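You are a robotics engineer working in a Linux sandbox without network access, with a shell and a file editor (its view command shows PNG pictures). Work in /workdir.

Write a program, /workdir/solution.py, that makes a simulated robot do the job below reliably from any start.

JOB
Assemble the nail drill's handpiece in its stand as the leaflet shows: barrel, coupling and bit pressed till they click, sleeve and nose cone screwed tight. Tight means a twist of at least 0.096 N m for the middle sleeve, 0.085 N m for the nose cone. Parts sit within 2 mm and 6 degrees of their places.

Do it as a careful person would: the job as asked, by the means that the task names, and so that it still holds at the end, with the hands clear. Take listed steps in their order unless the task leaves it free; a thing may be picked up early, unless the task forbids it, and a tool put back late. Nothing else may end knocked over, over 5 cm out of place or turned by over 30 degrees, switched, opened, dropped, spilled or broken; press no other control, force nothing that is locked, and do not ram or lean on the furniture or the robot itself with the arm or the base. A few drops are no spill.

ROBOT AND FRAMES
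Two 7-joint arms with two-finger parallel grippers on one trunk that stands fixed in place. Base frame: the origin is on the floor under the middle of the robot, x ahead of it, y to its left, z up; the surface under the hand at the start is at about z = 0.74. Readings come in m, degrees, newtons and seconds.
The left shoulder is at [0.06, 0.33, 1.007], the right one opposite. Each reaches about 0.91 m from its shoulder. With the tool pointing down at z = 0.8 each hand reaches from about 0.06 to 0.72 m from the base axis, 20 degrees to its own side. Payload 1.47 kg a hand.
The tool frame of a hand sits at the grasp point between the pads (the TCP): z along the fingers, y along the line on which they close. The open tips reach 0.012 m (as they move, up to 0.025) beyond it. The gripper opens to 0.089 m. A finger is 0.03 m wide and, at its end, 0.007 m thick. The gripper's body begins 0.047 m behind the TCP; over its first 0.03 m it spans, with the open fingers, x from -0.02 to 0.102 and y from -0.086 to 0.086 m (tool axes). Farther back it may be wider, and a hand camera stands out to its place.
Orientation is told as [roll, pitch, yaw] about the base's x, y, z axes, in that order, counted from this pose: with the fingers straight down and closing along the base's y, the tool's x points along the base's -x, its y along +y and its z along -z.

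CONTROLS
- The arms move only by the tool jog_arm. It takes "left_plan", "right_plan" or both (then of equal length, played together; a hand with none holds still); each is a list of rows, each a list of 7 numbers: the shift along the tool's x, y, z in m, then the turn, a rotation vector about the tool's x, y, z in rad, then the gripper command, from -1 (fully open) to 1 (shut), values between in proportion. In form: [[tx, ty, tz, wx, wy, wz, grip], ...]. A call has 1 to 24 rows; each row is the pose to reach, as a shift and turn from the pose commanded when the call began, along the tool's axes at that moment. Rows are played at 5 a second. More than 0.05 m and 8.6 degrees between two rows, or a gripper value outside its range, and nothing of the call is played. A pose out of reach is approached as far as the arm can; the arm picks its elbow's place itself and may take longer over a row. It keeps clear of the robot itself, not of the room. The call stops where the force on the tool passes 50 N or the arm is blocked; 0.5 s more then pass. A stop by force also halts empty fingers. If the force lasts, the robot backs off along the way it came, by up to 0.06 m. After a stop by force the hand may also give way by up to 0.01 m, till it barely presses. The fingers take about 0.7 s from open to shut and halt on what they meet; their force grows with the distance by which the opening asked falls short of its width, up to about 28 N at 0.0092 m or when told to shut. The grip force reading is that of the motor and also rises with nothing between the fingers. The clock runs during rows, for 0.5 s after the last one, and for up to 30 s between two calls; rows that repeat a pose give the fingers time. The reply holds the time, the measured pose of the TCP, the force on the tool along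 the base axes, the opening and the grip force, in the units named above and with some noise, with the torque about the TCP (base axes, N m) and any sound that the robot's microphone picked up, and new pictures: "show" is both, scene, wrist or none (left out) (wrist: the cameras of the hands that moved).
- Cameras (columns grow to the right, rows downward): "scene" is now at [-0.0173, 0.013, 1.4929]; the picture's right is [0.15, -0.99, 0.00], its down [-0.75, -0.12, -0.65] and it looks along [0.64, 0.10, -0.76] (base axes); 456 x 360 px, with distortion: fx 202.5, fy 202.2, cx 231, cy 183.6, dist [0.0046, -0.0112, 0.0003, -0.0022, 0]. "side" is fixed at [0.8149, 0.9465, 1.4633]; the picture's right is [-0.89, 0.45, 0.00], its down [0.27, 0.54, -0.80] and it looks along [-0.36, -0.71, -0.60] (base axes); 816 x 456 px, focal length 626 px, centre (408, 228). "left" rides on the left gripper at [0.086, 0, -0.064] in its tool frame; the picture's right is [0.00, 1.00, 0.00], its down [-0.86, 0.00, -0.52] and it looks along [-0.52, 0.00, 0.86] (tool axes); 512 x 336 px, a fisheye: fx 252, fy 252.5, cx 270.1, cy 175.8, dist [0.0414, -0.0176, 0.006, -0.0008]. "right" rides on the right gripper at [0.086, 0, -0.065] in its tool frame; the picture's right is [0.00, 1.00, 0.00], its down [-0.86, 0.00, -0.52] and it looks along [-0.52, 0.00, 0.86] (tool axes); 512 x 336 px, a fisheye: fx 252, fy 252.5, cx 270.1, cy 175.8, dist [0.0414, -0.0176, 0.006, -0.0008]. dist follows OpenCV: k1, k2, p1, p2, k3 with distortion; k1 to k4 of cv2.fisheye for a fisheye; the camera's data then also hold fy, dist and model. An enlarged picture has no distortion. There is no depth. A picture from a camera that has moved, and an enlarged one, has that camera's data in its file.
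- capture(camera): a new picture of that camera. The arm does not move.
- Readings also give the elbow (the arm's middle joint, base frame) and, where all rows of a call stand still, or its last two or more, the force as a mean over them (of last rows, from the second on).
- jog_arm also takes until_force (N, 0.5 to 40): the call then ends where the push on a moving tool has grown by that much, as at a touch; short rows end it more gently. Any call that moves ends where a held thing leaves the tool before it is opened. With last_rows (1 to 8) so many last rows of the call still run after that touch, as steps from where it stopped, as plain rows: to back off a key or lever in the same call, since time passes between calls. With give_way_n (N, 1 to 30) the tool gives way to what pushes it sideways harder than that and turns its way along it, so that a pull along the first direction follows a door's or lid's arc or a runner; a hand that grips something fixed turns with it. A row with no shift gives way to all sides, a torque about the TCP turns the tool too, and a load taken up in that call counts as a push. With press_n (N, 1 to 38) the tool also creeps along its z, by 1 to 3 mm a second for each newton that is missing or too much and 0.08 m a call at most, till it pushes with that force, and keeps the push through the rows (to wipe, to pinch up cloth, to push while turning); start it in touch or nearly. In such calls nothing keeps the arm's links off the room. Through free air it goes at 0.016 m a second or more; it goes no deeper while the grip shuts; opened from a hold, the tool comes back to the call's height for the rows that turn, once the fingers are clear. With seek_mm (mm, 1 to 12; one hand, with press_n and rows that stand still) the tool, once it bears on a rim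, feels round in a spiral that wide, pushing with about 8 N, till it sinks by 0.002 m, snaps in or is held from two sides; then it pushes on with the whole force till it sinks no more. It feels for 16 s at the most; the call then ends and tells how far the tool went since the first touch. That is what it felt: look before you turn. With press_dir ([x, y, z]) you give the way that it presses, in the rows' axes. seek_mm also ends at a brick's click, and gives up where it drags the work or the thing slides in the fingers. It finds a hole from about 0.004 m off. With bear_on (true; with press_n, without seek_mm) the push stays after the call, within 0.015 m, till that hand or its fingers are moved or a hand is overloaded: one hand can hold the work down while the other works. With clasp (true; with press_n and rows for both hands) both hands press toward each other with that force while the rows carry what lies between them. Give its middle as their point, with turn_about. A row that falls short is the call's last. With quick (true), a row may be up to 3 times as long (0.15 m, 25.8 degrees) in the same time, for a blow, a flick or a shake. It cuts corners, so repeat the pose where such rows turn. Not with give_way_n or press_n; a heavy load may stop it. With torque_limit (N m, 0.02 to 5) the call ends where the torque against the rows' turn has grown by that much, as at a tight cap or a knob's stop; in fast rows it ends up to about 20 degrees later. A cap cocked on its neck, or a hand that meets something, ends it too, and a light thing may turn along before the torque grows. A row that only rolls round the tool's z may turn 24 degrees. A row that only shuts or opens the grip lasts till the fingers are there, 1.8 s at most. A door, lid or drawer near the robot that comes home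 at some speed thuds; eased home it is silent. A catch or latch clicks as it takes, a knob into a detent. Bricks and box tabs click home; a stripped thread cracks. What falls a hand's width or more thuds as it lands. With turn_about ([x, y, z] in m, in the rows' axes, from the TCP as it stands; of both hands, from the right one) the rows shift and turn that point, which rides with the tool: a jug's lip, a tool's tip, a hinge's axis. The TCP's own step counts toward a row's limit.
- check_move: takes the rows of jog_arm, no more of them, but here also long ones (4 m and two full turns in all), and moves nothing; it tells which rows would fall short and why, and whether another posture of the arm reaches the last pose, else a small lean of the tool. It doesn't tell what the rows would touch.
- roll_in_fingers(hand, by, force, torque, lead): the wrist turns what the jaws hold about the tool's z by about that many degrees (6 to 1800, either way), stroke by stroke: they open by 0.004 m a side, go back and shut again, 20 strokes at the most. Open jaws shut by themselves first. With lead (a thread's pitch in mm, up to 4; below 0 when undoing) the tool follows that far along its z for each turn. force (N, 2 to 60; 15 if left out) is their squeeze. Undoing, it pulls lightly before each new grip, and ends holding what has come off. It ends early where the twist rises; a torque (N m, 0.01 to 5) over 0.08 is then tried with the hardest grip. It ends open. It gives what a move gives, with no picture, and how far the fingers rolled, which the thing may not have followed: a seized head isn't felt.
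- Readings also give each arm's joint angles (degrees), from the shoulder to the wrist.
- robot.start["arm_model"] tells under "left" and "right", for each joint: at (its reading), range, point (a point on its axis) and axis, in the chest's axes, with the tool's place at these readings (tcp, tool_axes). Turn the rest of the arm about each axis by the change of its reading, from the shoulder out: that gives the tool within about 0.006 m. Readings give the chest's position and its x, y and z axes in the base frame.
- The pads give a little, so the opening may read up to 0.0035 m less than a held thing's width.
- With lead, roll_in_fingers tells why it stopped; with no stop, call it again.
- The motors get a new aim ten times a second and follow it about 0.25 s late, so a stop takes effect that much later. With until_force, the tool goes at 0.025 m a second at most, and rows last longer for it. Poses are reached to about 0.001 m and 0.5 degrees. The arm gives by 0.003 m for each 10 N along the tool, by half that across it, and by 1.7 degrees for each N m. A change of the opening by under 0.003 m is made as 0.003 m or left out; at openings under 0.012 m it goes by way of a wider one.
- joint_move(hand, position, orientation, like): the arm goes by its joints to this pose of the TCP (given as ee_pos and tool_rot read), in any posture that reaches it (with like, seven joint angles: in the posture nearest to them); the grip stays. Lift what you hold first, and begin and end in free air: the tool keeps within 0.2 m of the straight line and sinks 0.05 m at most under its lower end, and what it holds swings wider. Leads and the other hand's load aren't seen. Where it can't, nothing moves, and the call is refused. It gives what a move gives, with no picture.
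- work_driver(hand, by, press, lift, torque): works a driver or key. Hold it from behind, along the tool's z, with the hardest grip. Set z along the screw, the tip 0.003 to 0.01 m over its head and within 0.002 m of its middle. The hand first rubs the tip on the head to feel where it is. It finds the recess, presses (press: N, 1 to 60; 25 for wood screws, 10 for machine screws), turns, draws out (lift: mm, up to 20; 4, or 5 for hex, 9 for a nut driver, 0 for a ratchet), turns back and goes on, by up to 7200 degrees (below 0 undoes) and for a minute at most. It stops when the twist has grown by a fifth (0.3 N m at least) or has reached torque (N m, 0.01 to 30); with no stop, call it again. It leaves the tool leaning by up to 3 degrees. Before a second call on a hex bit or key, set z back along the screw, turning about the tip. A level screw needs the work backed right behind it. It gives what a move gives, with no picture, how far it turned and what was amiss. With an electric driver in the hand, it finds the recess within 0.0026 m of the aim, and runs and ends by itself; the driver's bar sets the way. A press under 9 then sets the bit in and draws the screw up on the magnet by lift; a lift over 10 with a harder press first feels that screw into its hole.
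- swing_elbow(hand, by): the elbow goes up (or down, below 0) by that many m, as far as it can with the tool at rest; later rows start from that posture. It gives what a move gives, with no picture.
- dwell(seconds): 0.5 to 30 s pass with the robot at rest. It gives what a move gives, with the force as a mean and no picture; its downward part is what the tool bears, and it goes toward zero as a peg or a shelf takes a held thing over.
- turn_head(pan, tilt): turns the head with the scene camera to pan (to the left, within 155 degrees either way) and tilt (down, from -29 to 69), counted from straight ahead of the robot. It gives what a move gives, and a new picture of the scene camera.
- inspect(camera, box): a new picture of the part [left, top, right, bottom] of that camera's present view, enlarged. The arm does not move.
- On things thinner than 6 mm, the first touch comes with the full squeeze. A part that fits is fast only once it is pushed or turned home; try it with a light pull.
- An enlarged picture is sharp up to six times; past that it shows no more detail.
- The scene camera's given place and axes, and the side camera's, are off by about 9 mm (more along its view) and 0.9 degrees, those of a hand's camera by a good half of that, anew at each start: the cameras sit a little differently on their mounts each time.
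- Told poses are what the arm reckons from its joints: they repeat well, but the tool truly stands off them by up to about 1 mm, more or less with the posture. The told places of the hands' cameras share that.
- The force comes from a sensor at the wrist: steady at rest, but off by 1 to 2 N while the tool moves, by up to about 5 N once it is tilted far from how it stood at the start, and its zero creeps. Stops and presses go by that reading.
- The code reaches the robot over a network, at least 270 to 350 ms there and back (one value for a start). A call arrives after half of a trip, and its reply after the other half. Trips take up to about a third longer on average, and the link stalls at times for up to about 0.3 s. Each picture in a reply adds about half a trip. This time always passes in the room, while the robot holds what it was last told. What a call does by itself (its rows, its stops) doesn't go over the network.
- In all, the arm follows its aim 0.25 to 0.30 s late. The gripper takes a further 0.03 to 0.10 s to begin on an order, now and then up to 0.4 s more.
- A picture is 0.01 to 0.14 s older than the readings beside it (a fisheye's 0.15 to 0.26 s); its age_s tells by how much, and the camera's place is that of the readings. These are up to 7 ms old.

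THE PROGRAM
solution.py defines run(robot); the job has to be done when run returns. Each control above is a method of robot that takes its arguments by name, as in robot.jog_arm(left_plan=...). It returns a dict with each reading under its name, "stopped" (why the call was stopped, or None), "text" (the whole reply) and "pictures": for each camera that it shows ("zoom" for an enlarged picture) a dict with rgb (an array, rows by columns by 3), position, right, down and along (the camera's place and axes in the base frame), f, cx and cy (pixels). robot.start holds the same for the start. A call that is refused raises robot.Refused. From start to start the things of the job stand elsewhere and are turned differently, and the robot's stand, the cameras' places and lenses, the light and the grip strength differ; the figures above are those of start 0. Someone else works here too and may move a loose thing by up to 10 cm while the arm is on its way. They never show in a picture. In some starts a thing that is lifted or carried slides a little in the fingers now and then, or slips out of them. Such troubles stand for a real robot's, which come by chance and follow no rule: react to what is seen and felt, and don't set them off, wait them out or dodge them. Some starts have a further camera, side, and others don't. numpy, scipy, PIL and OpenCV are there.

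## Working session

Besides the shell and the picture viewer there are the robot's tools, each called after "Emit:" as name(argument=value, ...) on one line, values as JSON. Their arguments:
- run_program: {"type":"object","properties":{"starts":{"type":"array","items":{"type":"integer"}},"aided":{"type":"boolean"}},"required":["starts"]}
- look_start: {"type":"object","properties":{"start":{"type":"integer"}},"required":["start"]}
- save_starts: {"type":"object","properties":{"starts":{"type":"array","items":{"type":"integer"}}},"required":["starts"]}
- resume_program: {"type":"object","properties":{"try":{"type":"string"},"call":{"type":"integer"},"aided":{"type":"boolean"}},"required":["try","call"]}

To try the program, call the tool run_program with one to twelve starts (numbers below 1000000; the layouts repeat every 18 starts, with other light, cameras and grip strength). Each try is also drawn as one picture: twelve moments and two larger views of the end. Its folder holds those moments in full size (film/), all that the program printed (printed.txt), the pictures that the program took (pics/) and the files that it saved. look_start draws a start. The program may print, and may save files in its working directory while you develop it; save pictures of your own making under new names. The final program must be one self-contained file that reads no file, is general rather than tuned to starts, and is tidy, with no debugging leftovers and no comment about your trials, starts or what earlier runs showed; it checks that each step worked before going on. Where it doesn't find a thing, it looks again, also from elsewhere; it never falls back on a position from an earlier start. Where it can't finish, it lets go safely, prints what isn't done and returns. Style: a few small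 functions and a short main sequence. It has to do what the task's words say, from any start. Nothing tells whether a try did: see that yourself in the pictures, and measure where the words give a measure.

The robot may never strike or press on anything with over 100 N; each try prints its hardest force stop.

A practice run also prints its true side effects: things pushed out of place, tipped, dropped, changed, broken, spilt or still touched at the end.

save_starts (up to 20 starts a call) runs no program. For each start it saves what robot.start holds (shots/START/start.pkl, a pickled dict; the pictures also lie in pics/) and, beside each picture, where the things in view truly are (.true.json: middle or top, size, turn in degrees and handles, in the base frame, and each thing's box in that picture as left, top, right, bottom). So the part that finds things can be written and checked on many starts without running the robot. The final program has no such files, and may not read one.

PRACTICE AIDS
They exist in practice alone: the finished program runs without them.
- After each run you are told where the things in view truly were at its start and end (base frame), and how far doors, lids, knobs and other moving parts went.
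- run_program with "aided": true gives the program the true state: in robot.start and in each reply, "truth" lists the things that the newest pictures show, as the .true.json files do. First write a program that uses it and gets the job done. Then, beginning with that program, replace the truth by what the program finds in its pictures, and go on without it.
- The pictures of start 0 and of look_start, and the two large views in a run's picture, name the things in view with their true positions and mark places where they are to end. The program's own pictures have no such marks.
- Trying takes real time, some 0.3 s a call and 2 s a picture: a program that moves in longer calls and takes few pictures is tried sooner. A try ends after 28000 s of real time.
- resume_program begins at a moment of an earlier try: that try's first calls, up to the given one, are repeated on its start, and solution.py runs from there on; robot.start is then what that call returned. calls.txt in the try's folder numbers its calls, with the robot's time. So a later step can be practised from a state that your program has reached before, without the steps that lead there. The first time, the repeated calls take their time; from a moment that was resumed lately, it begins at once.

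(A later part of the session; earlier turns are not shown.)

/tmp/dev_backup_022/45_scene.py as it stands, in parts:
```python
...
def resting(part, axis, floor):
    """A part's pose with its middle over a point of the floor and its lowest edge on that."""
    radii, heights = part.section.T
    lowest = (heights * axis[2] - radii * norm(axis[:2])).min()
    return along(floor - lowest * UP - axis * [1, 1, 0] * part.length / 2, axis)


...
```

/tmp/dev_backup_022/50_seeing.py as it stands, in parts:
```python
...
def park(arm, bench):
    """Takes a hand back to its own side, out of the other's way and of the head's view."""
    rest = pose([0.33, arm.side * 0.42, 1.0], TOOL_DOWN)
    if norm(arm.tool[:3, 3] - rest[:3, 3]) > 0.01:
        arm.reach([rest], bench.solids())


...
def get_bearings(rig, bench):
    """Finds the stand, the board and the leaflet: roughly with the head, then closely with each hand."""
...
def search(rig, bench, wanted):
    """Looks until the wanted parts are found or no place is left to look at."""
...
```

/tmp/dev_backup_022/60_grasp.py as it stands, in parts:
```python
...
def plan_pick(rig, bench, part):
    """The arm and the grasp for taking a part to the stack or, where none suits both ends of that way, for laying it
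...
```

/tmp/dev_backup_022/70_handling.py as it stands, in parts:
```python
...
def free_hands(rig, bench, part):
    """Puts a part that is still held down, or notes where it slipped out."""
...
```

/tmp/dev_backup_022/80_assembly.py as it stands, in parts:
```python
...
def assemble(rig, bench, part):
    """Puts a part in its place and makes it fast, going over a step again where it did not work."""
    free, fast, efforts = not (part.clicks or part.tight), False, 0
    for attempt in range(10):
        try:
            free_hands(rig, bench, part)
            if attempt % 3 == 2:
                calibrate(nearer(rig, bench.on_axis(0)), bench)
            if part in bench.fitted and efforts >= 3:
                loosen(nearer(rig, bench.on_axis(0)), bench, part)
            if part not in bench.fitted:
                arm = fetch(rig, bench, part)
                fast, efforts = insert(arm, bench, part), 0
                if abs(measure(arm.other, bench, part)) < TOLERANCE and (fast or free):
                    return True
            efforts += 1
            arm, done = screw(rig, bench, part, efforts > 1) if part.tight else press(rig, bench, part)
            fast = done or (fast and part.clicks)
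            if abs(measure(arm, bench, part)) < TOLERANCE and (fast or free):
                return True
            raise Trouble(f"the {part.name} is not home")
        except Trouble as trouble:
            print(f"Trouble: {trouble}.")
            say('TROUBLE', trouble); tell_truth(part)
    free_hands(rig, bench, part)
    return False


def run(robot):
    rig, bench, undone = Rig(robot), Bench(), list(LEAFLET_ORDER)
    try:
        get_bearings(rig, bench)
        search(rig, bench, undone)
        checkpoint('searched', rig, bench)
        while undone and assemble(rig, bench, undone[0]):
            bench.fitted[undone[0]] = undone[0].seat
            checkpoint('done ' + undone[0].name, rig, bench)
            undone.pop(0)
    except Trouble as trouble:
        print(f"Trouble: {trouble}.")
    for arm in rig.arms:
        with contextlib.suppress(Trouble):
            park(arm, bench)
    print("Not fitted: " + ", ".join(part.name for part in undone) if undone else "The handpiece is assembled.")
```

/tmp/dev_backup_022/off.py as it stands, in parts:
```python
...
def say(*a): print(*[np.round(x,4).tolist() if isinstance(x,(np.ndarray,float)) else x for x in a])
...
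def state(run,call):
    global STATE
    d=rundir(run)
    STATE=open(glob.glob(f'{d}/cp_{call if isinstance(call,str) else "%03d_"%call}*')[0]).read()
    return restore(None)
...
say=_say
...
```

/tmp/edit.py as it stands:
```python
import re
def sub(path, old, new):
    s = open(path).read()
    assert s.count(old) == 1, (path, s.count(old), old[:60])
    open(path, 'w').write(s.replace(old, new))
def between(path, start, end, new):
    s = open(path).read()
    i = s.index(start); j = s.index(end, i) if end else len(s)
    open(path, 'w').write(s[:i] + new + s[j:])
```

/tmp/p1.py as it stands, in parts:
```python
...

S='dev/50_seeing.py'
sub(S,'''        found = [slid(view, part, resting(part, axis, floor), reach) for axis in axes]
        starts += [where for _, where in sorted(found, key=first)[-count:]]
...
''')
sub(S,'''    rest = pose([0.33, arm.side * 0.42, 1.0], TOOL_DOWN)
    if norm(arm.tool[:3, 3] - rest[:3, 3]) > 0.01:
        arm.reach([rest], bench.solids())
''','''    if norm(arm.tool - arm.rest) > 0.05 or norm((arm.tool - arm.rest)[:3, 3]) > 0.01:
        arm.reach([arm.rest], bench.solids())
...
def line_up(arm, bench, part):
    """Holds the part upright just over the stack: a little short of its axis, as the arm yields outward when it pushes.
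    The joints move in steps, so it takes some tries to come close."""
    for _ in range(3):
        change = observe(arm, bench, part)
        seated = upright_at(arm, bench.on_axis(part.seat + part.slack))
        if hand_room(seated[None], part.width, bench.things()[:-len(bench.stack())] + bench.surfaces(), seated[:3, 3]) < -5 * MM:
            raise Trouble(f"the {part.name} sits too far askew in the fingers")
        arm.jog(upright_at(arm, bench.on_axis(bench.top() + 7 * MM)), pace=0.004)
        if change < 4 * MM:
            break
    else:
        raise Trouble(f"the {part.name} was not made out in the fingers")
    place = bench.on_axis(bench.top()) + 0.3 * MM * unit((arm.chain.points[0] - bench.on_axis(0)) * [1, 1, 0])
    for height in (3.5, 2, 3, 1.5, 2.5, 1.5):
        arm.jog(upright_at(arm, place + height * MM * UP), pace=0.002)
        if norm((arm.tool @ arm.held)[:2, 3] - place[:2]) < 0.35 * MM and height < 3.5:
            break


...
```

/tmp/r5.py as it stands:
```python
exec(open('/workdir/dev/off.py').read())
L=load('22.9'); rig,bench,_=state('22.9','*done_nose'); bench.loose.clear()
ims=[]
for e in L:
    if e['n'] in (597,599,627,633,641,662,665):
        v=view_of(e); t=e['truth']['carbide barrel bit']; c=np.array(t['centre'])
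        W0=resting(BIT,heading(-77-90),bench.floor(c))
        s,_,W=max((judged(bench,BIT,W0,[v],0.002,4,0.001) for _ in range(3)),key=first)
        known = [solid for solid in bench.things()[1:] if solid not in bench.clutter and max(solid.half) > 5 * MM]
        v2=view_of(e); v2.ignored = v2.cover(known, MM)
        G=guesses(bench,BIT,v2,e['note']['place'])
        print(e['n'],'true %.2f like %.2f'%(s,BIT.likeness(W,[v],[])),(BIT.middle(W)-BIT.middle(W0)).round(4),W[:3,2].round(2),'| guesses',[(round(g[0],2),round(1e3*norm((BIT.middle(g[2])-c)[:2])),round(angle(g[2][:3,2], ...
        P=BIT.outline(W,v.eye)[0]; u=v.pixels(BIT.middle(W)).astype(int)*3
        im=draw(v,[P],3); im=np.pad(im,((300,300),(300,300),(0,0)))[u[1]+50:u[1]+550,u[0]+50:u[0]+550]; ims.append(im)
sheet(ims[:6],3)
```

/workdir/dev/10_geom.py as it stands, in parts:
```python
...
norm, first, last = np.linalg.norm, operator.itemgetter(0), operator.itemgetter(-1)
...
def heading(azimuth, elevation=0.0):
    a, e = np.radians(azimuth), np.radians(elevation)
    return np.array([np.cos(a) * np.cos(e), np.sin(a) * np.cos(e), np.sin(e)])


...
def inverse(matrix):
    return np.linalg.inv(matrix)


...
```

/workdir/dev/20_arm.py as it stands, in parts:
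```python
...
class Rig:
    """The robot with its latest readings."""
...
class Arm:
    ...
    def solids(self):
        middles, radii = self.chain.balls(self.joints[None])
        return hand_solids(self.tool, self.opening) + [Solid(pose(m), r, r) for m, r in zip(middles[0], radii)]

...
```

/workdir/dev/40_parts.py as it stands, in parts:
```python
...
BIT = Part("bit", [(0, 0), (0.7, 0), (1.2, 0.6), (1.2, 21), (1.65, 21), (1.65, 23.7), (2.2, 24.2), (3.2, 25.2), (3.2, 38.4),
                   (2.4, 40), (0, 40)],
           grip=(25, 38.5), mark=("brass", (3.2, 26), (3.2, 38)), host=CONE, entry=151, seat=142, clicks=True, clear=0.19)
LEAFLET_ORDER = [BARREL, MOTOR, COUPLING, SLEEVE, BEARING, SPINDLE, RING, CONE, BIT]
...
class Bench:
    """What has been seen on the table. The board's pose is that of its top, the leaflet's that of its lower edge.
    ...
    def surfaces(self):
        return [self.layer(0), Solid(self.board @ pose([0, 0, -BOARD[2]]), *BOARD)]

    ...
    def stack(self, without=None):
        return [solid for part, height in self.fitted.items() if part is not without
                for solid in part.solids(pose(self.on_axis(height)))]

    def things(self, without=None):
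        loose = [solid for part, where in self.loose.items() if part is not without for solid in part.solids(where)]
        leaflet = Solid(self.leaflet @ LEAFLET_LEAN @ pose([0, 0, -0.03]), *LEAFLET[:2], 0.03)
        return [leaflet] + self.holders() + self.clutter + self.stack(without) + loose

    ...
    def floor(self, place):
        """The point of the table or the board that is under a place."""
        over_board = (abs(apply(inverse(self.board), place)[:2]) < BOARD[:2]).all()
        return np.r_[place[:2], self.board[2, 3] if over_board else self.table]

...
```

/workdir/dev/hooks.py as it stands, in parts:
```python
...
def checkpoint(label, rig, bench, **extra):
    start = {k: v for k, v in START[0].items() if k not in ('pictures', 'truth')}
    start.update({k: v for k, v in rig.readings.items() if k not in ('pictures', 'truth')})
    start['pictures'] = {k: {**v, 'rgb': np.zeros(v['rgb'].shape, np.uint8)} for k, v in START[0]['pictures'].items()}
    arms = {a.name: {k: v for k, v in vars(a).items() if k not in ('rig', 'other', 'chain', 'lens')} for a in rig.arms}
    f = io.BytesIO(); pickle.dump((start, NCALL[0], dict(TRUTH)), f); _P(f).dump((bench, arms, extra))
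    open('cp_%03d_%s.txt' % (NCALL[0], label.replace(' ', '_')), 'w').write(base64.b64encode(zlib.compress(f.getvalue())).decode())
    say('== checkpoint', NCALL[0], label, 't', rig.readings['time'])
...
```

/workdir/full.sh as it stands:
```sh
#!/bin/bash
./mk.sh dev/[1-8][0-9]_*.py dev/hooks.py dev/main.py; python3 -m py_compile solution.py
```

```bash
cd /workdir && grep -n -A2 "found = \[slid" dev/50_seeing.py dev/45_scene.py | cut -c1-150; grep -n "^def " dev/45_scene.py dev/50_seeing.py | cut -c1-60 | tr '\n' ';'
```

```text
dev/45_scene.py:123:        found = [slid(view, part, resting(part, axis, floor), reach) for axis in axes]
dev/45_scene.py-124-        starts += [where for _, where in sorted(found, key=first)[-count:]]
dev/45_scene.py-125-    if norm(bench.holder(part) - floor) < 0.03:
dev/45_scene.py:5:def placements(xs, ys, z, yaws=(0,)):;dev/45_scene.py:11:def best_placement(view, feature, inside,;dev/45_scene.py:18:def slid(view, part, where, reach):;dev/45_scene.py:27:def cloth(view, scale):;dev/45_scene.py:36:def disc(size):;dev/45_scene.py:40:def white_in(view, bench):;dev/45_scene.py:46:def read_scene(view, bench):;dev/45_scene.py:72:def lumps(view, bench, hand):;dev/45_scene.py:91:def resting(part, axis, floor):;dev/45_scene.py:98:def flipped(part, where):;dev/45_scene.py:102:def judged(bench, part, where, views, sh;dev/45_scene.py:109:def weight(guess):;dev/45_scene.py:115:def guesses(bench, part, view, place):;dev/45_scene.py:130:def sinking(bench, part, where):;dev/45_scene.py:135:def bore_edges(where, view):;dev/45_scene.py:143:def confirmed(bench, found, views):;dev/50_seeing.py:5:def park(arm, bench):;dev/50_seeing.py:12:def aim(arm, bench, target, directions, ;dev/50_seeing.py:21:def look(arm, bench, target, directions,;dev/50_seeing.py:28:def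 look_down(arm, bench, target, size):;dev/50_seeing.py:32:def overview(rig, bench):;dev/50_seeing.py:45:def calibrate(arm, bench):;dev/50_seeing.py:71:def get_bearings(rig, bench):;dev/50_seeing.py:91:def nearer(rig, place):;dev/50_seeing.py:95:def close_look(arm, bench, target, direc;dev/50_seeing.py:103:def examine(arm, bench, place):;dev/50_seeing.py:123:def loosen(arm, bench, part):;dev/50_seeing.py:136:def survey(rig, bench, stations, least);dev/50_seeing.py:147:def leads(rig, bench, wanted):;dev/50_seeing.py:160:def search(rig, bench, wanted):;
```

```bash
cd /workdir && cp /tmp/dev_backup_022/*.py dev/ && python3 - <<'E'
s=open('/tmp/p1.py').read()
s=s.replace("S='dev/50_seeing.py'","S='dev/45_scene.py'").replace("sub(S,'''    rest = pose","S='dev/50_seeing.py'\nsub(S,'''    rest = pose")
s=s.replace("bench.things()[:-len(bench.stack())] + bench.surfaces(), seated[:3, 3]) <","bench.solids(), seated[:3, 3])[0] <")
s=s.replace("    if norm(arm.tool - arm.rest) > 0.05 or norm((arm.tool - arm.rest)[:3, 3]) > 0.01:","    if norm((arm.tool - arm.rest)[:3, 3]) > 0.01:")
open('/tmp/p1.py','w').write(s)
E
python3 /tmp/p1.py && sed -i 's/> 1900/> 2400/' dev/hooks.py && ./full.sh && echo built && python3 /tmp/r5.py | sed 's/np.float64//g' | cut -c1-220
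```

```text
built
597 true 0.26 like 1.00 [-0.0006  0.0006 -0.0004] [-0.97 -0.25 -0.03] | guesses [((0.09), 19, 88), ((0.1), 24, 97), (0.24, 2, 6), (0.21, 4, 14), (0.26, 4, 5), (0.23, 4, 2), ((0.05), 24, 95), ((0.05), 25, 86)]
599 true 0.37 like 1.00 [ 0.0005 -0.0001 -0.0002] [-0.97 -0.23  0.01] | guesses [((0.03), 42, 89), ((0.02), 6, 91), (0.31, 12, 32), ((0.29), 8, 16), ((0.29), 8, 15), ((0.34), 7, 21), ((0.01), 26, 93), ((0.01), 24, 86)]
627 true 0.28 like 1.00 [-0.0022 -0.0001 -0.0026] [-0.97 -0.23  0.05] | guesses [((0.08), 13, 87), ((0.11), 19, 97), (0.2, 1, 4), (0.31, 7, 10), (0.31, 7, 10), (0.31, 7, 9), ((0.02), 23, 94), ((0.05), 25, 97)]
633 true 0.24 like 1.00 [-0.0003 -0.0006 -0.0016] [-0.98 -0.21  0.04] | guesses [((0.06), 4, 89), ((0.06), 24, 89), (0.26, 7, 9), (0.25, 7, 17), (0.3, 10, 12), (0.3, 10, 12)]
641 true 0.27 like 1.00 [-0.      0.0001 -0.0005] [-0.98 -0.22 -0.  ] | guesses [((0.09), 5, 86), ((0.12), 1, 90), ((0.15), 40, 80), (0.27, 3, 7), (0.27, 1, 8), (0.25, 1, 6)]
662 true 0.36 like 1.00 [-0.0003  0.0002 -0.    ] [-0.98 -0.22  0.02] | guesses [((0.02), 7, 95), ((0.04), 38, 91), ((0.26), 8, 11), ((0.33), 6, 20), ((0.33), 6, 18), (0.34, 7, 27), ((0.02), 25, 88), ((0.01), 28, 85)]
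665 true 0.26 like 1.00 [-0.0017 -0.001  -0.0031] [-0.97 -0.23 -0.01] | guesses [((0.1), 17, 91), ((0.09), 3, 87), (0.38, 10, 20), (0.34, 9, 9), (0.32, 7, 7), (0.37, 10, 21), ((0.04), 25, 90), ((0.03), 25, 89)]
```

```bash
cd /workdir && cat > /tmp/p2.py <<'E'
exec(open('/tmp/edit.py').read())
W='dev/80_assembly.py'
between(W,'def run(robot)',None,'''def prepare(rig, bench):
    """Finds the stand and the parts; tells whether the stand was found."""
    for _ in range(3):
        try:
            get_bearings(rig, bench)
            search(rig, bench, LEAFLET_ORDER)
            checkpoint('searched', rig, bench)
            return True
        except Trouble as trouble:
            print(f"Trouble: {trouble}.")
            say('TROUBLE', trouble)
    return False


def run(robot):
    rig, bench, undone = Rig(robot), Bench(), list(LEAFLET_ORDER)
    if prepare(rig, bench):
        while undone and assemble(rig, bench, undone[0]):
            bench.fitted[undone[0]] = undone[0].seat
            checkpoint('done ' + undone[0].name, rig, bench)
            undone.pop(0)
    for arm in rig.arms:
        with contextlib.suppress(Trouble):
            park(arm, bench)
    print("Not fitted: " + ", ".join(part.name for part in undone) if undone else "The handpiece is assembled.")
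''')
sub(W,'''    free_hands(rig, bench, part)
    return False
''','''    with contextlib.suppress(Trouble):
        free_hands(rig, bench, part)
    return False
''')
E
python3 /tmp/p2.py && ./full.sh && cat > dev/s.sh <<'E'
#!/bin/bash
# s.sh run : one line per start with its troubles
for d in runs/$(printf %03d $1)_start*; do
echo "${d##*/}: $(grep checkpoint $d/out.txt | tail -1 | sed 's/.*checkpoint//') | leant $(grep -c leant $d/out.txt) refused $(grep -c '!refused' $d/out.txt) thud $(grep -c 'thud' $d/out.txt) | $(grep 'TROUBLE\|Error' $d/out.txt | sed 's/.*TROUBLE //' | uniq -c | sed 's/^ *//' | cut -c1-60 | head -8 | tr '\n' ';')"
done
E
chmod +x dev/s.sh; python3 - <<'E'
exec(open('/workdir/dev/off.py').read())
rig,bench,_=state('22.9','*done_nose')
bench.loose[BIT]=resting(BIT,heading(-167),bench.floor(np.array([0.539,-0.195,0.75])))
t=time.time(); a,g,d=plan_pick(rig,bench,BIT); print(a.name,(inverse(bench.loose[BIT])@g[0])[:3,2:].T,g[1],d is None,time.time()-t)
E
```

```text
  plan left 0 6.6381
  plan right 0 6.1451
right [[-0.0225  0.9997  0.    ]
 [ 0.0005 -0.0232  0.0335]] 0.0154 True 1.748438835144043
```

Emit:
run_program(starts=[4,5,9,11,12,13,14,15,16,17,1,3], aided=true)

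```text
start 4: the program ran to its end; ended at 1393 s after 556 calls; force stops 0; side effects: none; picture: runs/024_start4/film.png
truly, at the start (base frame, m): handpiece stand middle [0.63, -0.005, 0.772], turned -14.0 degrees; drill motor middle [0.673, 0.331, 0.774], turned 31.0 degrees; ball bearing middle [0.642, -0.1, 0.76], turned -90.0 degrees; chuck spindle middle [0.642, -0.165, 0.777], turned -90.0 degrees; lock ring middle [0.62, -0.29, 0.754], turned 91.0 degrees; handpiece barrel middle [0.668, 0.277, 0.762], turned -139.0 degrees; shaft coupling middle [0.706, 0.19, 0.746], turned -162.0 degrees; middle sleeve middle [0.601, 0.224, 0.762], turned 150.0 degrees; nose cone middle [0.505, 0.035, 0.763], turned -122.0 degrees; carbide barrel bit middle [0.556, -0.2, 0.769], turned -90.0 degrees; handpiece lesson board middle [0.592, 0.0, 0.755], turned -90.0 degrees
truly, at the end (base frame, m): handpiece stand middle [0.63, -0.004, 0.772], turned -14.0 degrees; drill motor middle [0.63, -0.004, 0.813], turned -20.0 degrees; ball bearing middle [0.631, -0.004, 0.886], turned -65.0 degrees; chuck spindle middle [0.631, -0.004, 0.88], turned -56.0 degrees; lock ring middle [0.63, -0.004, 0.868], turned -106.0 degrees; handpiece barrel middle [0.63, -0.004, 0.797], turned 110.0 degrees; shaft coupling middle [0.63, -0.004, 0.848], turned 87.0 degrees; middle sleeve middle [0.63, -0.004, 0.852], turned -97.0 degrees; nose cone middle [0.63, -0.004, 0.892], turned -94.0 degrees; carbide barrel bit middle [0.631, -0.004, 0.914], turned 111.0 degrees; pink t-shirt middle [0.699, -0.417, 0.784], its own corners (two of the hem, then the upper outer ends) [[0.605, -0.425, 0.743], [0.709, -0.399, 0.742], [0.618, -0.546, 0.752], [0.63, -0.358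, 0.741]], the middle of its top edge [0.809, -0.449, 0.745], 12% lying open
The handpiece is assembled.

start 5: the program ran to its end; ended at 1039 s after 434 calls; force stops 0; side effects: none; picture: runs/024_start5/film.png
truly, at the start (base frame, m): handpiece stand middle [0.618, 0.033, 0.772], turned 17.0 degrees; drill motor middle [0.548, 0.19, 0.783], turned 145.0 degrees; ball bearing middle [0.643, -0.099, 0.76], turned -89.0 degrees; chuck spindle middle [0.643, -0.164, 0.777], turned -90.0 degrees; lock ring middle [0.639, -0.276, 0.758], turned 98.0 degrees; handpiece barrel middle [0.79, 0.264, 0.753], turned -10.0 degrees; shaft coupling middle [0.588, -0.075, 0.755], turned 174.0 degrees; middle sleeve middle [0.679, 0.172, 0.763], turned -73.0 degrees; nose cone middle [0.572, -0.169, 0.763], turned 165.0 degrees; carbide barrel bit middle [0.559, -0.199, 0.769], turned -89.0 degrees; handpiece lesson board middle [0.592, 0.001, 0.755], turned -90.0 degrees; pink t-shirt middle [0.699, -0.417, 0.784], its own corners (two of the hem, then the upper outer ends) [[0.605, -0.425, 0.743], [0.709, -0.399, 0.742], [0.618, -0.546, 0.752], [0.63, -0.358, 0.741]], the middle of its top edge [0.809, -0.449, 0.745], 12% lying open; leaflet middle [0.849, 0.012, 0.873], turned -90.0 degrees
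truly, at the end (base frame, m): handpiece stand middle [0.617, 0.033, 0.772], turned 17.0 degrees; drill motor middle [0.548, 0.19, 0.783], turned 145.0 degrees; ball bearing middle [0.642, -0.099, 0.76], turned -89.0 degrees; chuck spindle middle [0.643, -0.164, 0.777], turned -92.0 degrees; lock ring middle [0.639, -0.276, 0.758], turned 98.0 degrees; handpiece barrel middle [0.433, -0.002, 0.753], turned 31.0 degrees; shaft coupling middle [0.588, -0.075, 0.755], turned 174.0 degrees; middle sleeve middle [0.674, 0.16, 0.763], turned -35.0 degrees; nose cone middle [0.572, -0.169, 0.763], turned 165.0 degrees; carbide barrel bit middle [0.558, -0.199, 0.769], turned -89.0 degrees; pink t-shirt middle [0.699, -0.417, 0.784], its own corners (two of the hem, then the upper outer ends) [[0.605, -0.425, 0.743], [0.709, -0.399, 0.742], [0.618, -0.546, 0.752], [0.63, -0.358, 0.741]], the middle of its top edge [0.809, -0.449, 0.745], 12% lying open
Trouble: a part slipped out of the fingers.
Trouble: the stand is not where it was.
Trouble: the stand was not seen well enough.
Trouble: the stand is not where it was.
Trouble: the stand is not where it was.
Trouble: the stand was not seen well enough.
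Trouble: the stand is not where it was.
Trouble: the stand is not where it was.
Trouble: a part slipped out of the fingers.
Trouble: the stand is not where it was.
Not fitted: barrel, motor, coupling, middle sleeve, bearing, spindle, lock ring, nose cone, bit

start 9: the program ran to its end; ended at 1426 s after 572 calls; force stops 0; side effects: none; picture: runs/024_start9/film.png
truly, at the start (base frame, m): handpiece stand middle [0.608, 0.002, 0.772], turned -89.0 degrees; drill motor middle [0.613, 0.349, 0.774], turned -151.0 degrees; ball bearing middle [0.649, -0.098, 0.76], turned -89.0 degrees; chuck spindle middle [0.649, -0.163, 0.777], turned -89.0 degrees; lock ring middle [0.52, -0.095, 0.758], turned -14.0 degrees; handpiece barrel middle [0.54, 0.2, 0.762], turned 96.0 degrees; shaft coupling middle [0.622, 0.139, 0.755], turned -138.0 degrees; middle sleeve middle [0.683, 0.168, 0.763], turned -79.0 degrees; nose cone middle [0.533, -0.178, 0.763], turned -166.0 degrees; carbide barrel bit middle [0.564, -0.199, 0.769], turned -89.0 degrees; handpiece lesson board middle [0.598, 0.002, 0.755], turned -89.0 degrees; pink t-shirt middle [0.699, -0.417, 0.784], its own corners (two of the hem, then the upper outer ends) [[0.605, -0.425, 0.743], [0.709, -0.399, 0.742], [0.618, -0.546, 0.752], [0.63, -0.358, 0.741]], the middle of its top edge [0.809, -0.449, 0.745], 12% lying open
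truly, at the end (base frame, m): handpiece stand middle [0.608, 0.002, 0.772], turned -90.0 degrees; drill motor middle [0.608, 0.002, 0.813], turned -177.0 degrees; ball bearing middle [0.608, 0.001, 0.887], turned -36.0 degrees; chuck spindle middle [0.608, 0.001, 0.88], turned -62.0 degrees; lock ring middle [0.608, 0.001, 0.868], turned 26.0 degrees; handpiece barrel middle [0.608, 0.002, 0.797], turned -127.0 degrees; shaft coupling middle [0.608, 0.001, 0.848], turned 85.0 degrees; middle sleeve middle [0.608, 0.001, 0.852], turned 118.0 degrees; nose cone middle [0.608, 0.001, 0.892], turned -161.0 degrees; carbide barrel bit middle [0.608, 0.001, 0.914], turned 165.0 degrees; pink t-shirt middle [0.699, -0.417, 0.784], its own corners (two of the hem, then the upper outer ends) [[0.605, -0.425, 0.743], [0.709, -0.399, 0.742], [0.618, -0.546, 0.752], [0.63, -0.358, 0.741]], the middle of its top edge [0.809, -0.449, 0.745], 12% lying open
Trouble: the nose cone is not where it was.
The handpiece is assembled.

start 11: the program ran to its end; ended at 1577 s after 618 calls; force stops 0; side effects: none; picture: runs/024_start11/film.png
truly, at the start (base frame, m): handpiece stand middle [0.634, -0.057, 0.772], turned -115.0 degrees; drill motor middle [0.596, 0.269, 0.774], turned 41.0 degrees; ball bearing middle [0.642, -0.15, 0.76], turned -90.0 degrees; chuck spindle middle [0.642, -0.215, 0.777], turned -90.0 degrees; lock ring middle [0.634, -0.317, 0.758], turned 20.0 degrees; handpiece barrel middle [0.764, 0.16, 0.753], turned 141.0 degrees; shaft coupling middle [0.71, 0.077, 0.746], turned -142.0 degrees; middle sleeve middle [0.597, 0.101, 0.763], turned 162.0 degrees; nose cone middle [0.528, -0.234, 0.763], turned 95.0 degrees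; carbide barrel bit middle [0.556, -0.25, 0.769], turned -90.0 degrees; handpiece lesson board middle [0.592, -0.05, 0.755], turned -90.0 degrees
truly, at the end (base frame, m): handpiece stand middle [0.634, -0.056, 0.772], turned -115.0 degrees; drill motor middle [0.634, -0.056, 0.813], turned 17.0 degrees; ball bearing middle [0.634, -0.056, 0.886], turned -90.0 degrees; chuck spindle middle [0.634, -0.056, 0.88], turned -84.0 degrees; lock ring middle [0.634, -0.056, 0.868], turned 57.0 degrees; handpiece barrel middle [0.634, -0.056, 0.797], turned -168.0 degrees; shaft coupling middle [0.634, -0.056, 0.848], turned 135.0 degrees; middle sleeve middle [0.634, -0.056, 0.852], turned 120.0 degrees; nose cone middle [0.634, -0.056, 0.892], turned 175.0 degrees; carbide barrel bit middle [0.634, -0.056, 0.914], turned 158.0 degrees; pink t-shirt middle [0.699, -0.467, 0.784], its own corners (two of the hem, then the upper outer ends) [[0.605, -0.475, 0.743], [0.709, -0.449, 0.742], [0.618, -0.596, 0.752], [0.63, -0.408, 0.741]], the middle of its top edge [0.809, -0.499, 0.745], 12% lying open
The handpiece is assembled.

start 12: the program ran to its end; ended at 1057 s after 423 calls; force stops 0; side effects: none; picture: runs/024_start12/film.png
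truly, at the start (base frame, m): handpiece stand middle [0.684, -0.054, 0.772], turned -165.0 degrees; drill motor middle [0.789, 0.231, 0.774], turned 155.0 degrees; ball bearing middle [0.692, -0.15, 0.76], turned -90.0 degrees; chuck spindle middle [0.692, -0.215, 0.777], turned -90.0 degrees; lock ring middle [0.612, -0.159, 0.758], turned 58.0 degrees; handpiece barrel middle [0.587, 0.156, 0.762], turned 79.0 degrees; shaft coupling middle [0.667, 0.149, 0.755], turned -108.0 degrees; middle sleeve middle [0.767, 0.091, 0.754], turned 2.0 degrees; nose cone middle [0.529, -0.196, 0.754], turned -28.0 degrees; carbide barrel bit middle [0.606, -0.25, 0.769], turned -90.0 degrees; handpiece lesson board middle [0.642, -0.05, 0.755], turned -90.0 degrees
truly, at the end (base frame, m): handpiece stand middle [0.684, -0.054, 0.772], turned -165.0 degrees; drill motor middle [0.684, -0.054, 0.814], turned 125.0 degrees; ball bearing middle [0.684, -0.055, 0.887], turned -14.0 degrees; chuck spindle middle [0.692, -0.215, 0.777], turned -90.0 degrees; lock ring middle [0.612, -0.159, 0.758], turned 58.0 degrees; handpiece barrel middle [0.684, -0.054, 0.797], turned 148.0 degrees; shaft coupling middle [0.684, -0.054, 0.848], turned 105.0 degrees; middle sleeve middle [0.684, -0.054, 0.852], turned -95.0 degrees; nose cone middle [0.529, -0.196, 0.754], turned -28.0 degrees; carbide barrel bit middle [0.606, -0.25, 0.769], turned -90.0 degrees; handpiece lesson board middle [0.642, -0.05, 0.755], turned -90.0 degrees; leaflet middle [0.914, -0.075, 0.873], turned -80.0 degrees; pink t-shirt middle [0.749, -0.467, 0.784], its own corners (two of the hem, then the upper outer ends) [[0.655, -0.475, 0.743], [0.759, -0.449, 0.742], [0.668, -0.596, 0.752], [0.68, -0.408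, 0.741]], the middle of its top edge [0.859, -0.499, 0.745], 12% lying open
Trouble: the right hand cannot get there.
Trouble: the right hand cannot get there.
Trouble: the right hand cannot get there.
Trouble: the right hand cannot get there.
Trouble: the right hand cannot get there.
Trouble: the right hand cannot get there.
Trouble: the right hand cannot get there.
Trouble: the right hand cannot get there.
Trouble: the right hand cannot get there.
Trouble: the right hand cannot get there.
Not fitted: spindle, lock ring, nose cone, bit

start 13: the program ran to its end; ended at 1668 s after 688 calls; force stops 0; side effects: none; picture: runs/024_start13/film.png
truly, at the start (base frame, m): handpiece stand middle [0.691, 0.126, 0.772], turned -162.0 degrees; drill motor middle [0.631, 0.298, 0.783], turned -26.0 degrees; ball bearing middle [0.692, 0.0, 0.76], turned -90.0 degrees; chuck spindle middle [0.692, -0.065, 0.777], turned -90.0 degrees; lock ring middle [0.66, -0.127, 0.758], turned -177.0 degrees; handpiece barrel middle [0.722, 0.491, 0.753], turned 62.0 degrees; shaft coupling middle [0.644, 0.027, 0.755], turned -167.0 degrees; middle sleeve middle [0.739, -0.072, 0.762], turned 59.0 degrees; nose cone middle [0.555, 0.192, 0.763], turned 178.0 degrees; carbide barrel bit middle [0.606, -0.1, 0.769], turned -90.0 degrees; handpiece lesson board middle [0.642, 0.1, 0.755], turned -90.0 degrees
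truly, at the end (base frame, m): handpiece stand middle [0.691, 0.126, 0.772], turned -163.0 degrees; drill motor middle [0.691, 0.126, 0.814], turned -84.0 degrees; ball bearing middle [0.691, 0.127, 0.887], turned -88.0 degrees; chuck spindle middle [0.69, 0.127, 0.88], turned -121.0 degrees; lock ring middle [0.69, 0.127, 0.868], turned 175.0 degrees; handpiece barrel middle [0.691, 0.126, 0.797], turned 154.0 degrees; shaft coupling middle [0.691, 0.127, 0.848], turned 127.0 degrees; middle sleeve middle [0.691, 0.127, 0.852], turned 132.0 degrees; nose cone middle [0.691, 0.127, 0.892], turned -70.0 degrees; carbide barrel bit middle [0.69, 0.127, 0.915], turned -84.0 degrees
Trouble: a part slipped out of the fingers.
Trouble: a part slipped out of the fingers.
The handpiece is assembled.

start 14: the program ran to its end; ended at 2403 s after 1047 calls; force stops 0; side effects: none; picture: runs/024_start14/film.png
truly, at the start (base frame, m): handpiece stand middle [0.61, 0.105, 0.772], turned -108.0 degrees; drill motor middle [0.589, 0.45, 0.774], turned 92.0 degrees; ball bearing middle [0.642, 0.0, 0.76], turned -90.0 degrees; chuck spindle middle [0.642, -0.065, 0.777], turned -90.0 degrees; lock ring middle [0.621, -0.189, 0.754], turned 39.0 degrees; handpiece barrel middle [0.555, 0.373, 0.762], turned 72.0 degrees; shaft coupling middle [0.707, 0.156, 0.746], turned -46.0 degrees; middle sleeve middle [0.671, 0.22, 0.763], turned 177.0 degrees; nose cone middle [0.515, -0.042, 0.763], turned 28.0 degrees; carbide barrel bit middle [0.556, -0.1, 0.769], turned -90.0 degrees; handpiece lesson board middle [0.592, 0.1, 0.755], turned -90.0 degrees; pink t-shirt middle [0.699, -0.317, 0.784], its own corners (two of the hem, then the upper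 outer ends) [[0.605, -0.325, 0.743], [0.709, -0.299, 0.742], [0.618, -0.446, 0.752], [0.63, -0.258, 0.741]], the middle of its top edge [0.809, -0.349, 0.745], 12% lying open
truly, at the end (base frame, m): handpiece stand middle [0.61, 0.104, 0.772], turned -108.0 degrees; drill motor middle [0.609, 0.105, 0.814], turned 69.0 degrees; ball bearing middle [0.596, 0.14, 0.774], turned -136.0 degrees; chuck spindle middle [0.642, -0.065, 0.777], turned -90.0 degrees; lock ring middle [0.621, -0.19, 0.754], turned 41.0 degrees; handpiece barrel middle [0.609, 0.105, 0.797], turned 103.0 degrees; shaft coupling middle [0.607, 0.105, 0.848], turned 107.0 degrees; middle sleeve middle [0.607, 0.106, 0.852], turned 166.0 degrees; nose cone middle [0.515, -0.042, 0.763], turned 28.0 degrees; carbide barrel bit middle [0.556, -0.1, 0.769], turned -90.0 degrees; handpiece lesson board middle [0.592, 0.1, 0.755], turned -90.0 degrees; pink t-shirt middle [0.699, -0.317, 0.784], its own corners (two of the hem, then the upper outer ends) [[0.605, -0.325, 0.743], [0.709, -0.299, 0.742], [0.618, -0.446, 0.752], [0.63, -0.258, 0.741]], the middle of its top edge [0.809, -0.349, 0.745], 12% lying open
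Trouble: the fingers missed the coupling.
Trouble: the fingers missed the coupling.
Trouble: the coupling is not home.
Trouble: the bearing is not home.
Trouble: the bearing was not made out from above.
Trouble: the bearing was not made out from above.
Trouble: the bearing could not be fetched.
Trouble: the bearing is not where it was.

start 15: the program ran to its end; ended at 1480 s after 592 calls; force stops 0; side effects: none; picture: runs/024_start15/film.png
truly, at the start (base frame, m): handpiece stand middle [0.598, 0.012, 0.772], turned -90.0 degrees; drill motor middle [0.616, 0.284, 0.783], turned -46.0 degrees; ball bearing middle [0.638, -0.087, 0.76], turned -90.0 degrees; chuck spindle middle [0.638, -0.152, 0.777], turned -90.0 degrees; lock ring middle [0.537, -0.088, 0.758], turned 148.0 degrees; handpiece barrel middle [0.735, 0.268, 0.753], turned 176.0 degrees; shaft coupling middle [0.675, -0.011, 0.755], turned -158.0 degrees; middle sleeve middle [0.724, 0.127, 0.754], turned -145.0 degrees; nose cone middle [0.521, 0.178, 0.763], turned -162.0 degrees; carbide barrel bit middle [0.552, -0.188, 0.769], turned -90.0 degrees; handpiece lesson board middle [0.588, 0.012, 0.755], turned -90.0 degrees
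truly, at the end (base frame, m): handpiece stand middle [0.597, 0.012, 0.772], turned -90.0 degrees; drill motor middle [0.597, 0.012, 0.813], turned -89.0 degrees; ball bearing middle [0.597, 0.012, 0.886], turned -106.0 degrees; chuck spindle middle [0.597, 0.012, 0.879], turned -77.0 degrees; lock ring middle [0.598, 0.012, 0.868], turned 144.0 degrees; handpiece barrel middle [0.597, 0.012, 0.797], turned -57.0 degrees; shaft coupling middle [0.597, 0.012, 0.848], turned -127.0 degrees; middle sleeve middle [0.597, 0.012, 0.852], turned -126.0 degrees; nose cone middle [0.598, 0.012, 0.892], turned 136.0 degrees; carbide barrel bit middle [0.597, 0.012, 0.914], turned 159.0 degrees; pink t-shirt middle [0.699, -0.417, 0.784], its own corners (two of the hem, then the upper outer ends) [[0.605, -0.425, 0.743], [0.709, -0.399, 0.742], [0.618, -0.546, 0.752], [0.63, -0.358, 0.741]], the middle of its top edge [0.809, -0.449, 0.745], 12% lying open
The handpiece is assembled.

start 16: the program ran to its end; ended at 1622 s after 684 calls; force stops 0; side effects: none; picture: runs/024_start16/film.png
truly, at the start (base frame, m): handpiece stand middle [0.602, 0.0, 0.772], turned -90.0 degrees; drill motor middle [0.602, 0.364, 0.774], turned 121.0 degrees; ball bearing middle [0.642, -0.1, 0.76], turned -90.0 degrees; chuck spindle middle [0.642, -0.165, 0.777], turned -90.0 degrees; lock ring middle [0.678, -0.246, 0.758], turned 178.0 degrees; handpiece barrel middle [0.619, 0.268, 0.762], turned -104.0 degrees; shaft coupling middle [0.682, 0.216, 0.755], turned 130.0 degrees; middle sleeve middle [0.707, 0.113, 0.758], turned -33.0 degrees; nose cone middle [0.455, 0.144, 0.751], turned -36.0 degrees; carbide barrel bit middle [0.556, -0.2, 0.769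], turned -90.0 degrees; handpiece lesson board middle [0.592, 0.0, 0.755], turned -90.0 degrees
truly, at the end (base frame, m): handpiece stand middle [0.602, 0.0, 0.772], turned -90.0 degrees; drill motor middle [0.602, 0.0, 0.813], turned 20.0 degrees; ball bearing middle [0.601, 0.0, 0.886], turned -47.0 degrees; chuck spindle middle [0.601, -0.001, 0.879], turned -85.0 degrees; lock ring middle [0.602, 0.0, 0.868], turned -151.0 degrees; handpiece barrel middle [0.602, 0.0, 0.797], turned 100.0 degrees; shaft coupling middle [0.602, 0.0, 0.848], turned 120.0 degrees; middle sleeve middle [0.602, 0.0, 0.852], turned 156.0 degrees; nose cone middle [0.602, 0.0, 0.892], turned 78.0 degrees; carbide barrel bit middle [0.601, -0.001, 0.914], turned 134.0 degrees; pink t-shirt middle [0.699, -0.417, 0.784], its own corners (two of the hem, then the upper outer ends) [[0.605, -0.425, 0.743], [0.709, -0.399, 0.742], [0.618, -0.546, 0.752], [0.63, -0.358, 0.741]], the middle of its top edge [0.809, -0.449, 0.745], 12% lying open
Trouble: the middle sleeve does not go in.
The handpiece is assembled.

start 17: the program ran to its end; ended at 995 s after 420 calls; force stops 0; side effects: none; picture: runs/024_start17/film.png
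truly, at the start (base frame, m): handpiece stand middle [0.671, -0.001, 0.772], turned -90.0 degrees; drill motor middle [0.752, 0.292, 0.774], turned 107.0 degrees; ball bearing middle [0.711, -0.101, 0.76], turned -90.0 degrees; chuck spindle middle [0.711, -0.166, 0.777], turned -90.0 degrees; lock ring middle [0.578, -0.028, 0.758], turned -1.0 degrees; handpiece barrel middle [0.63, 0.242, 0.762], turned -76.0 degrees; shaft coupling middle [0.661, 0.079, 0.755], turned -48.0 degrees; middle sleeve middle [0.674, 0.123, 0.763], turned -88.0 degrees; nose cone middle [0.582, -0.075, 0.763], turned 162.0 degrees; carbide barrel bit middle [0.625, -0.201, 0.769], turned -90.0 degrees; handpiece lesson board middle [0.661, -0.001, 0.755], turned -90.0 degrees
truly, at the end (base frame, m): handpiece stand middle [0.671, -0.001, 0.772], turned -90.0 degrees; drill motor middle [0.671, -0.001, 0.814], turned 72.0 degrees; ball bearing middle [0.711, -0.101, 0.76], turned -90.0 degrees; chuck spindle middle [0.711, -0.166, 0.777], turned -90.0 degrees; lock ring middle [0.578, -0.028, 0.758], turned -1.0 degrees; handpiece barrel middle [0.671, -0.001, 0.797], turned 113.0 degrees; shaft coupling middle [0.67, -0.001, 0.848], turned 83.0 degrees; middle sleeve middle [0.674, 0.123, 0.763], turned -88.0 degrees; nose cone middle [0.582, -0.075, 0.763], turned 162.0 degrees; carbide barrel bit middle [0.625, -0.201, 0.769], turned -90.0 degrees
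Trouble: the left hand cannot get there.
Trouble: the left hand cannot get there.
Trouble: the left hand cannot get there.
Trouble: the left hand cannot get there.
Trouble: the left hand cannot get there.
Trouble: the left hand cannot get there.
Trouble: the left hand cannot get there.
Trouble: the left hand cannot get there.
Trouble: the left hand cannot get there.
Trouble: the left hand cannot get there.
Not fitted: middle sleeve, bearing, spindle, lock ring, nose cone, bit

start 1: the program ran to its end; ended at 1413 s after 597 calls; force stops 0; side effects: none; picture: runs/024_start1/film.png
truly, at the start (base frame, m): handpiece stand middle [0.663, -0.071, 0.772], turned 0.0 degrees; drill motor middle [0.687, 0.243, 0.774], turned 158.0 degrees; ball bearing middle [0.652, -0.153, 0.76], turned -90.0 degrees; chuck spindle middle [0.652, -0.218, 0.777], turned -90.0 degrees; lock ring middle [0.52, -0.078, 0.758], turned -144.0 degrees; handpiece barrel middle [0.638, 0.285, 0.753], turned 66.0 degrees; shaft coupling middle [0.73, 0.013, 0.746], turned 35.0 degrees; middle sleeve middle [0.609, 0.057, 0.763], turned -47.0 degrees; nose cone middle [0.435, -0.159, 0.751], turned -82.0 degrees; carbide barrel bit middle [0.566, -0.253, 0.769], turned -90.0 degrees; handpiece lesson board middle [0.603, -0.053, 0.755], turned -90.0 degrees
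truly, at the end (base frame, m): handpiece stand middle [0.663, -0.072, 0.772], turned 0.0 degrees; drill motor middle [0.663, -0.072, 0.814], turned 125.0 degrees; ball bearing middle [0.663, -0.073, 0.886], turned -69.0 degrees; chuck spindle middle [0.663, -0.074, 0.88], turned -51.0 degrees; lock ring middle [0.663, -0.073, 0.868], turned -107.0 degrees; handpiece barrel middle [0.663, -0.072, 0.797], turned 131.0 degrees; shaft coupling middle [0.663, -0.073, 0.848], turned 59.0 degrees; middle sleeve middle [0.663, -0.073, 0.852], turned -128.0 degrees; nose cone middle [0.663, -0.073, 0.892], turned -97.0 degrees; carbide barrel bit middle [0.663, -0.074, 0.914], turned 118.0 degrees; pink t-shirt middle [0.699, -0.467, 0.784], its own corners (two of the hem, then the upper outer ends) [[0.605, -0.475, 0.743], [0.709, -0.449, 0.742], [0.618, -0.596, 0.752], [0.63, -0.408, 0.741]], the middle of its top edge [0.809, -0.499, 0.745], 12% lying open
Trouble: the fingers missed the lock ring.
The handpiece is assembled.

start 3: the program ran to its end; ended at 1551 s after 607 calls; force stops 0; side effects: none; picture: runs/024_start3/film.png
truly, at the start (base frame, m): handpiece stand middle [0.596, 0.09, 0.772], turned -17.0 degrees; drill motor middle [0.667, 0.329, 0.783], turned 143.0 degrees; ball bearing middle [0.642, -0.05, 0.76], turned -90.0 degrees; chuck spindle middle [0.642, -0.115, 0.777], turned -90.0 degrees; lock ring middle [0.583, -0.238, 0.754], turned 37.0 degrees; handpiece barrel middle [0.544, 0.398, 0.753], turned 150.0 degrees; shaft coupling middle [0.601, 0.273, 0.755], turned 90.0 degrees; middle sleeve middle [0.737, 0.113, 0.753], turned 14.0 degrees; nose cone middle [0.674, -0.182, 0.763], turned 34.0 degrees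; carbide barrel bit middle [0.556, -0.15, 0.769], turned -90.0 degrees; handpiece lesson board middle [0.592, 0.05, 0.755], turned -90.0 degrees; pink t-shirt middle [0.699, -0.367, 0.784], its own corners (two of the hem, then the upper outer ends) [[0.605, -0.375, 0.743], [0.709, -0.349, 0.742], [0.618, -0.496, 0.752], [0.63, -0.308, 0.741]], the middle of its top edge [0.809, -0.399, 0.745], 12% lying open
truly, at the end (base frame, m): handpiece stand middle [0.596, 0.09, 0.772], turned -17.0 degrees; drill motor middle [0.595, 0.091, 0.813], turned 122.0 degrees; ball bearing middle [0.595, 0.091, 0.886], turned -96.0 degrees; chuck spindle middle [0.595, 0.091, 0.88], turned -29.0 degrees; lock ring middle [0.595, 0.091, 0.868], turned -146.0 degrees; handpiece barrel middle [0.596, 0.09, 0.797], turned 69.0 degrees; shaft coupling middle [0.595, 0.091, 0.848], turned 148.0 degrees; middle sleeve middle [0.595, 0.091, 0.852], turned -68.0 degrees; nose cone middle [0.595, 0.091, 0.892], turned 94.0 degrees; carbide barrel bit middle [0.595, 0.091, 0.915], turned -72.0 degrees; pink t-shirt middle [0.699, -0.367, 0.784], its own corners (two of the hem, then the upper outer ends) [[0.605, -0.375, 0.743], [0.709, -0.349, 0.742], [0.618, -0.496, 0.752], [0.63, -0.308, 0.741]], the middle of its top edge [0.809, -0.399, 0.745], 12% lying open
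The handpiece is assembled.
```

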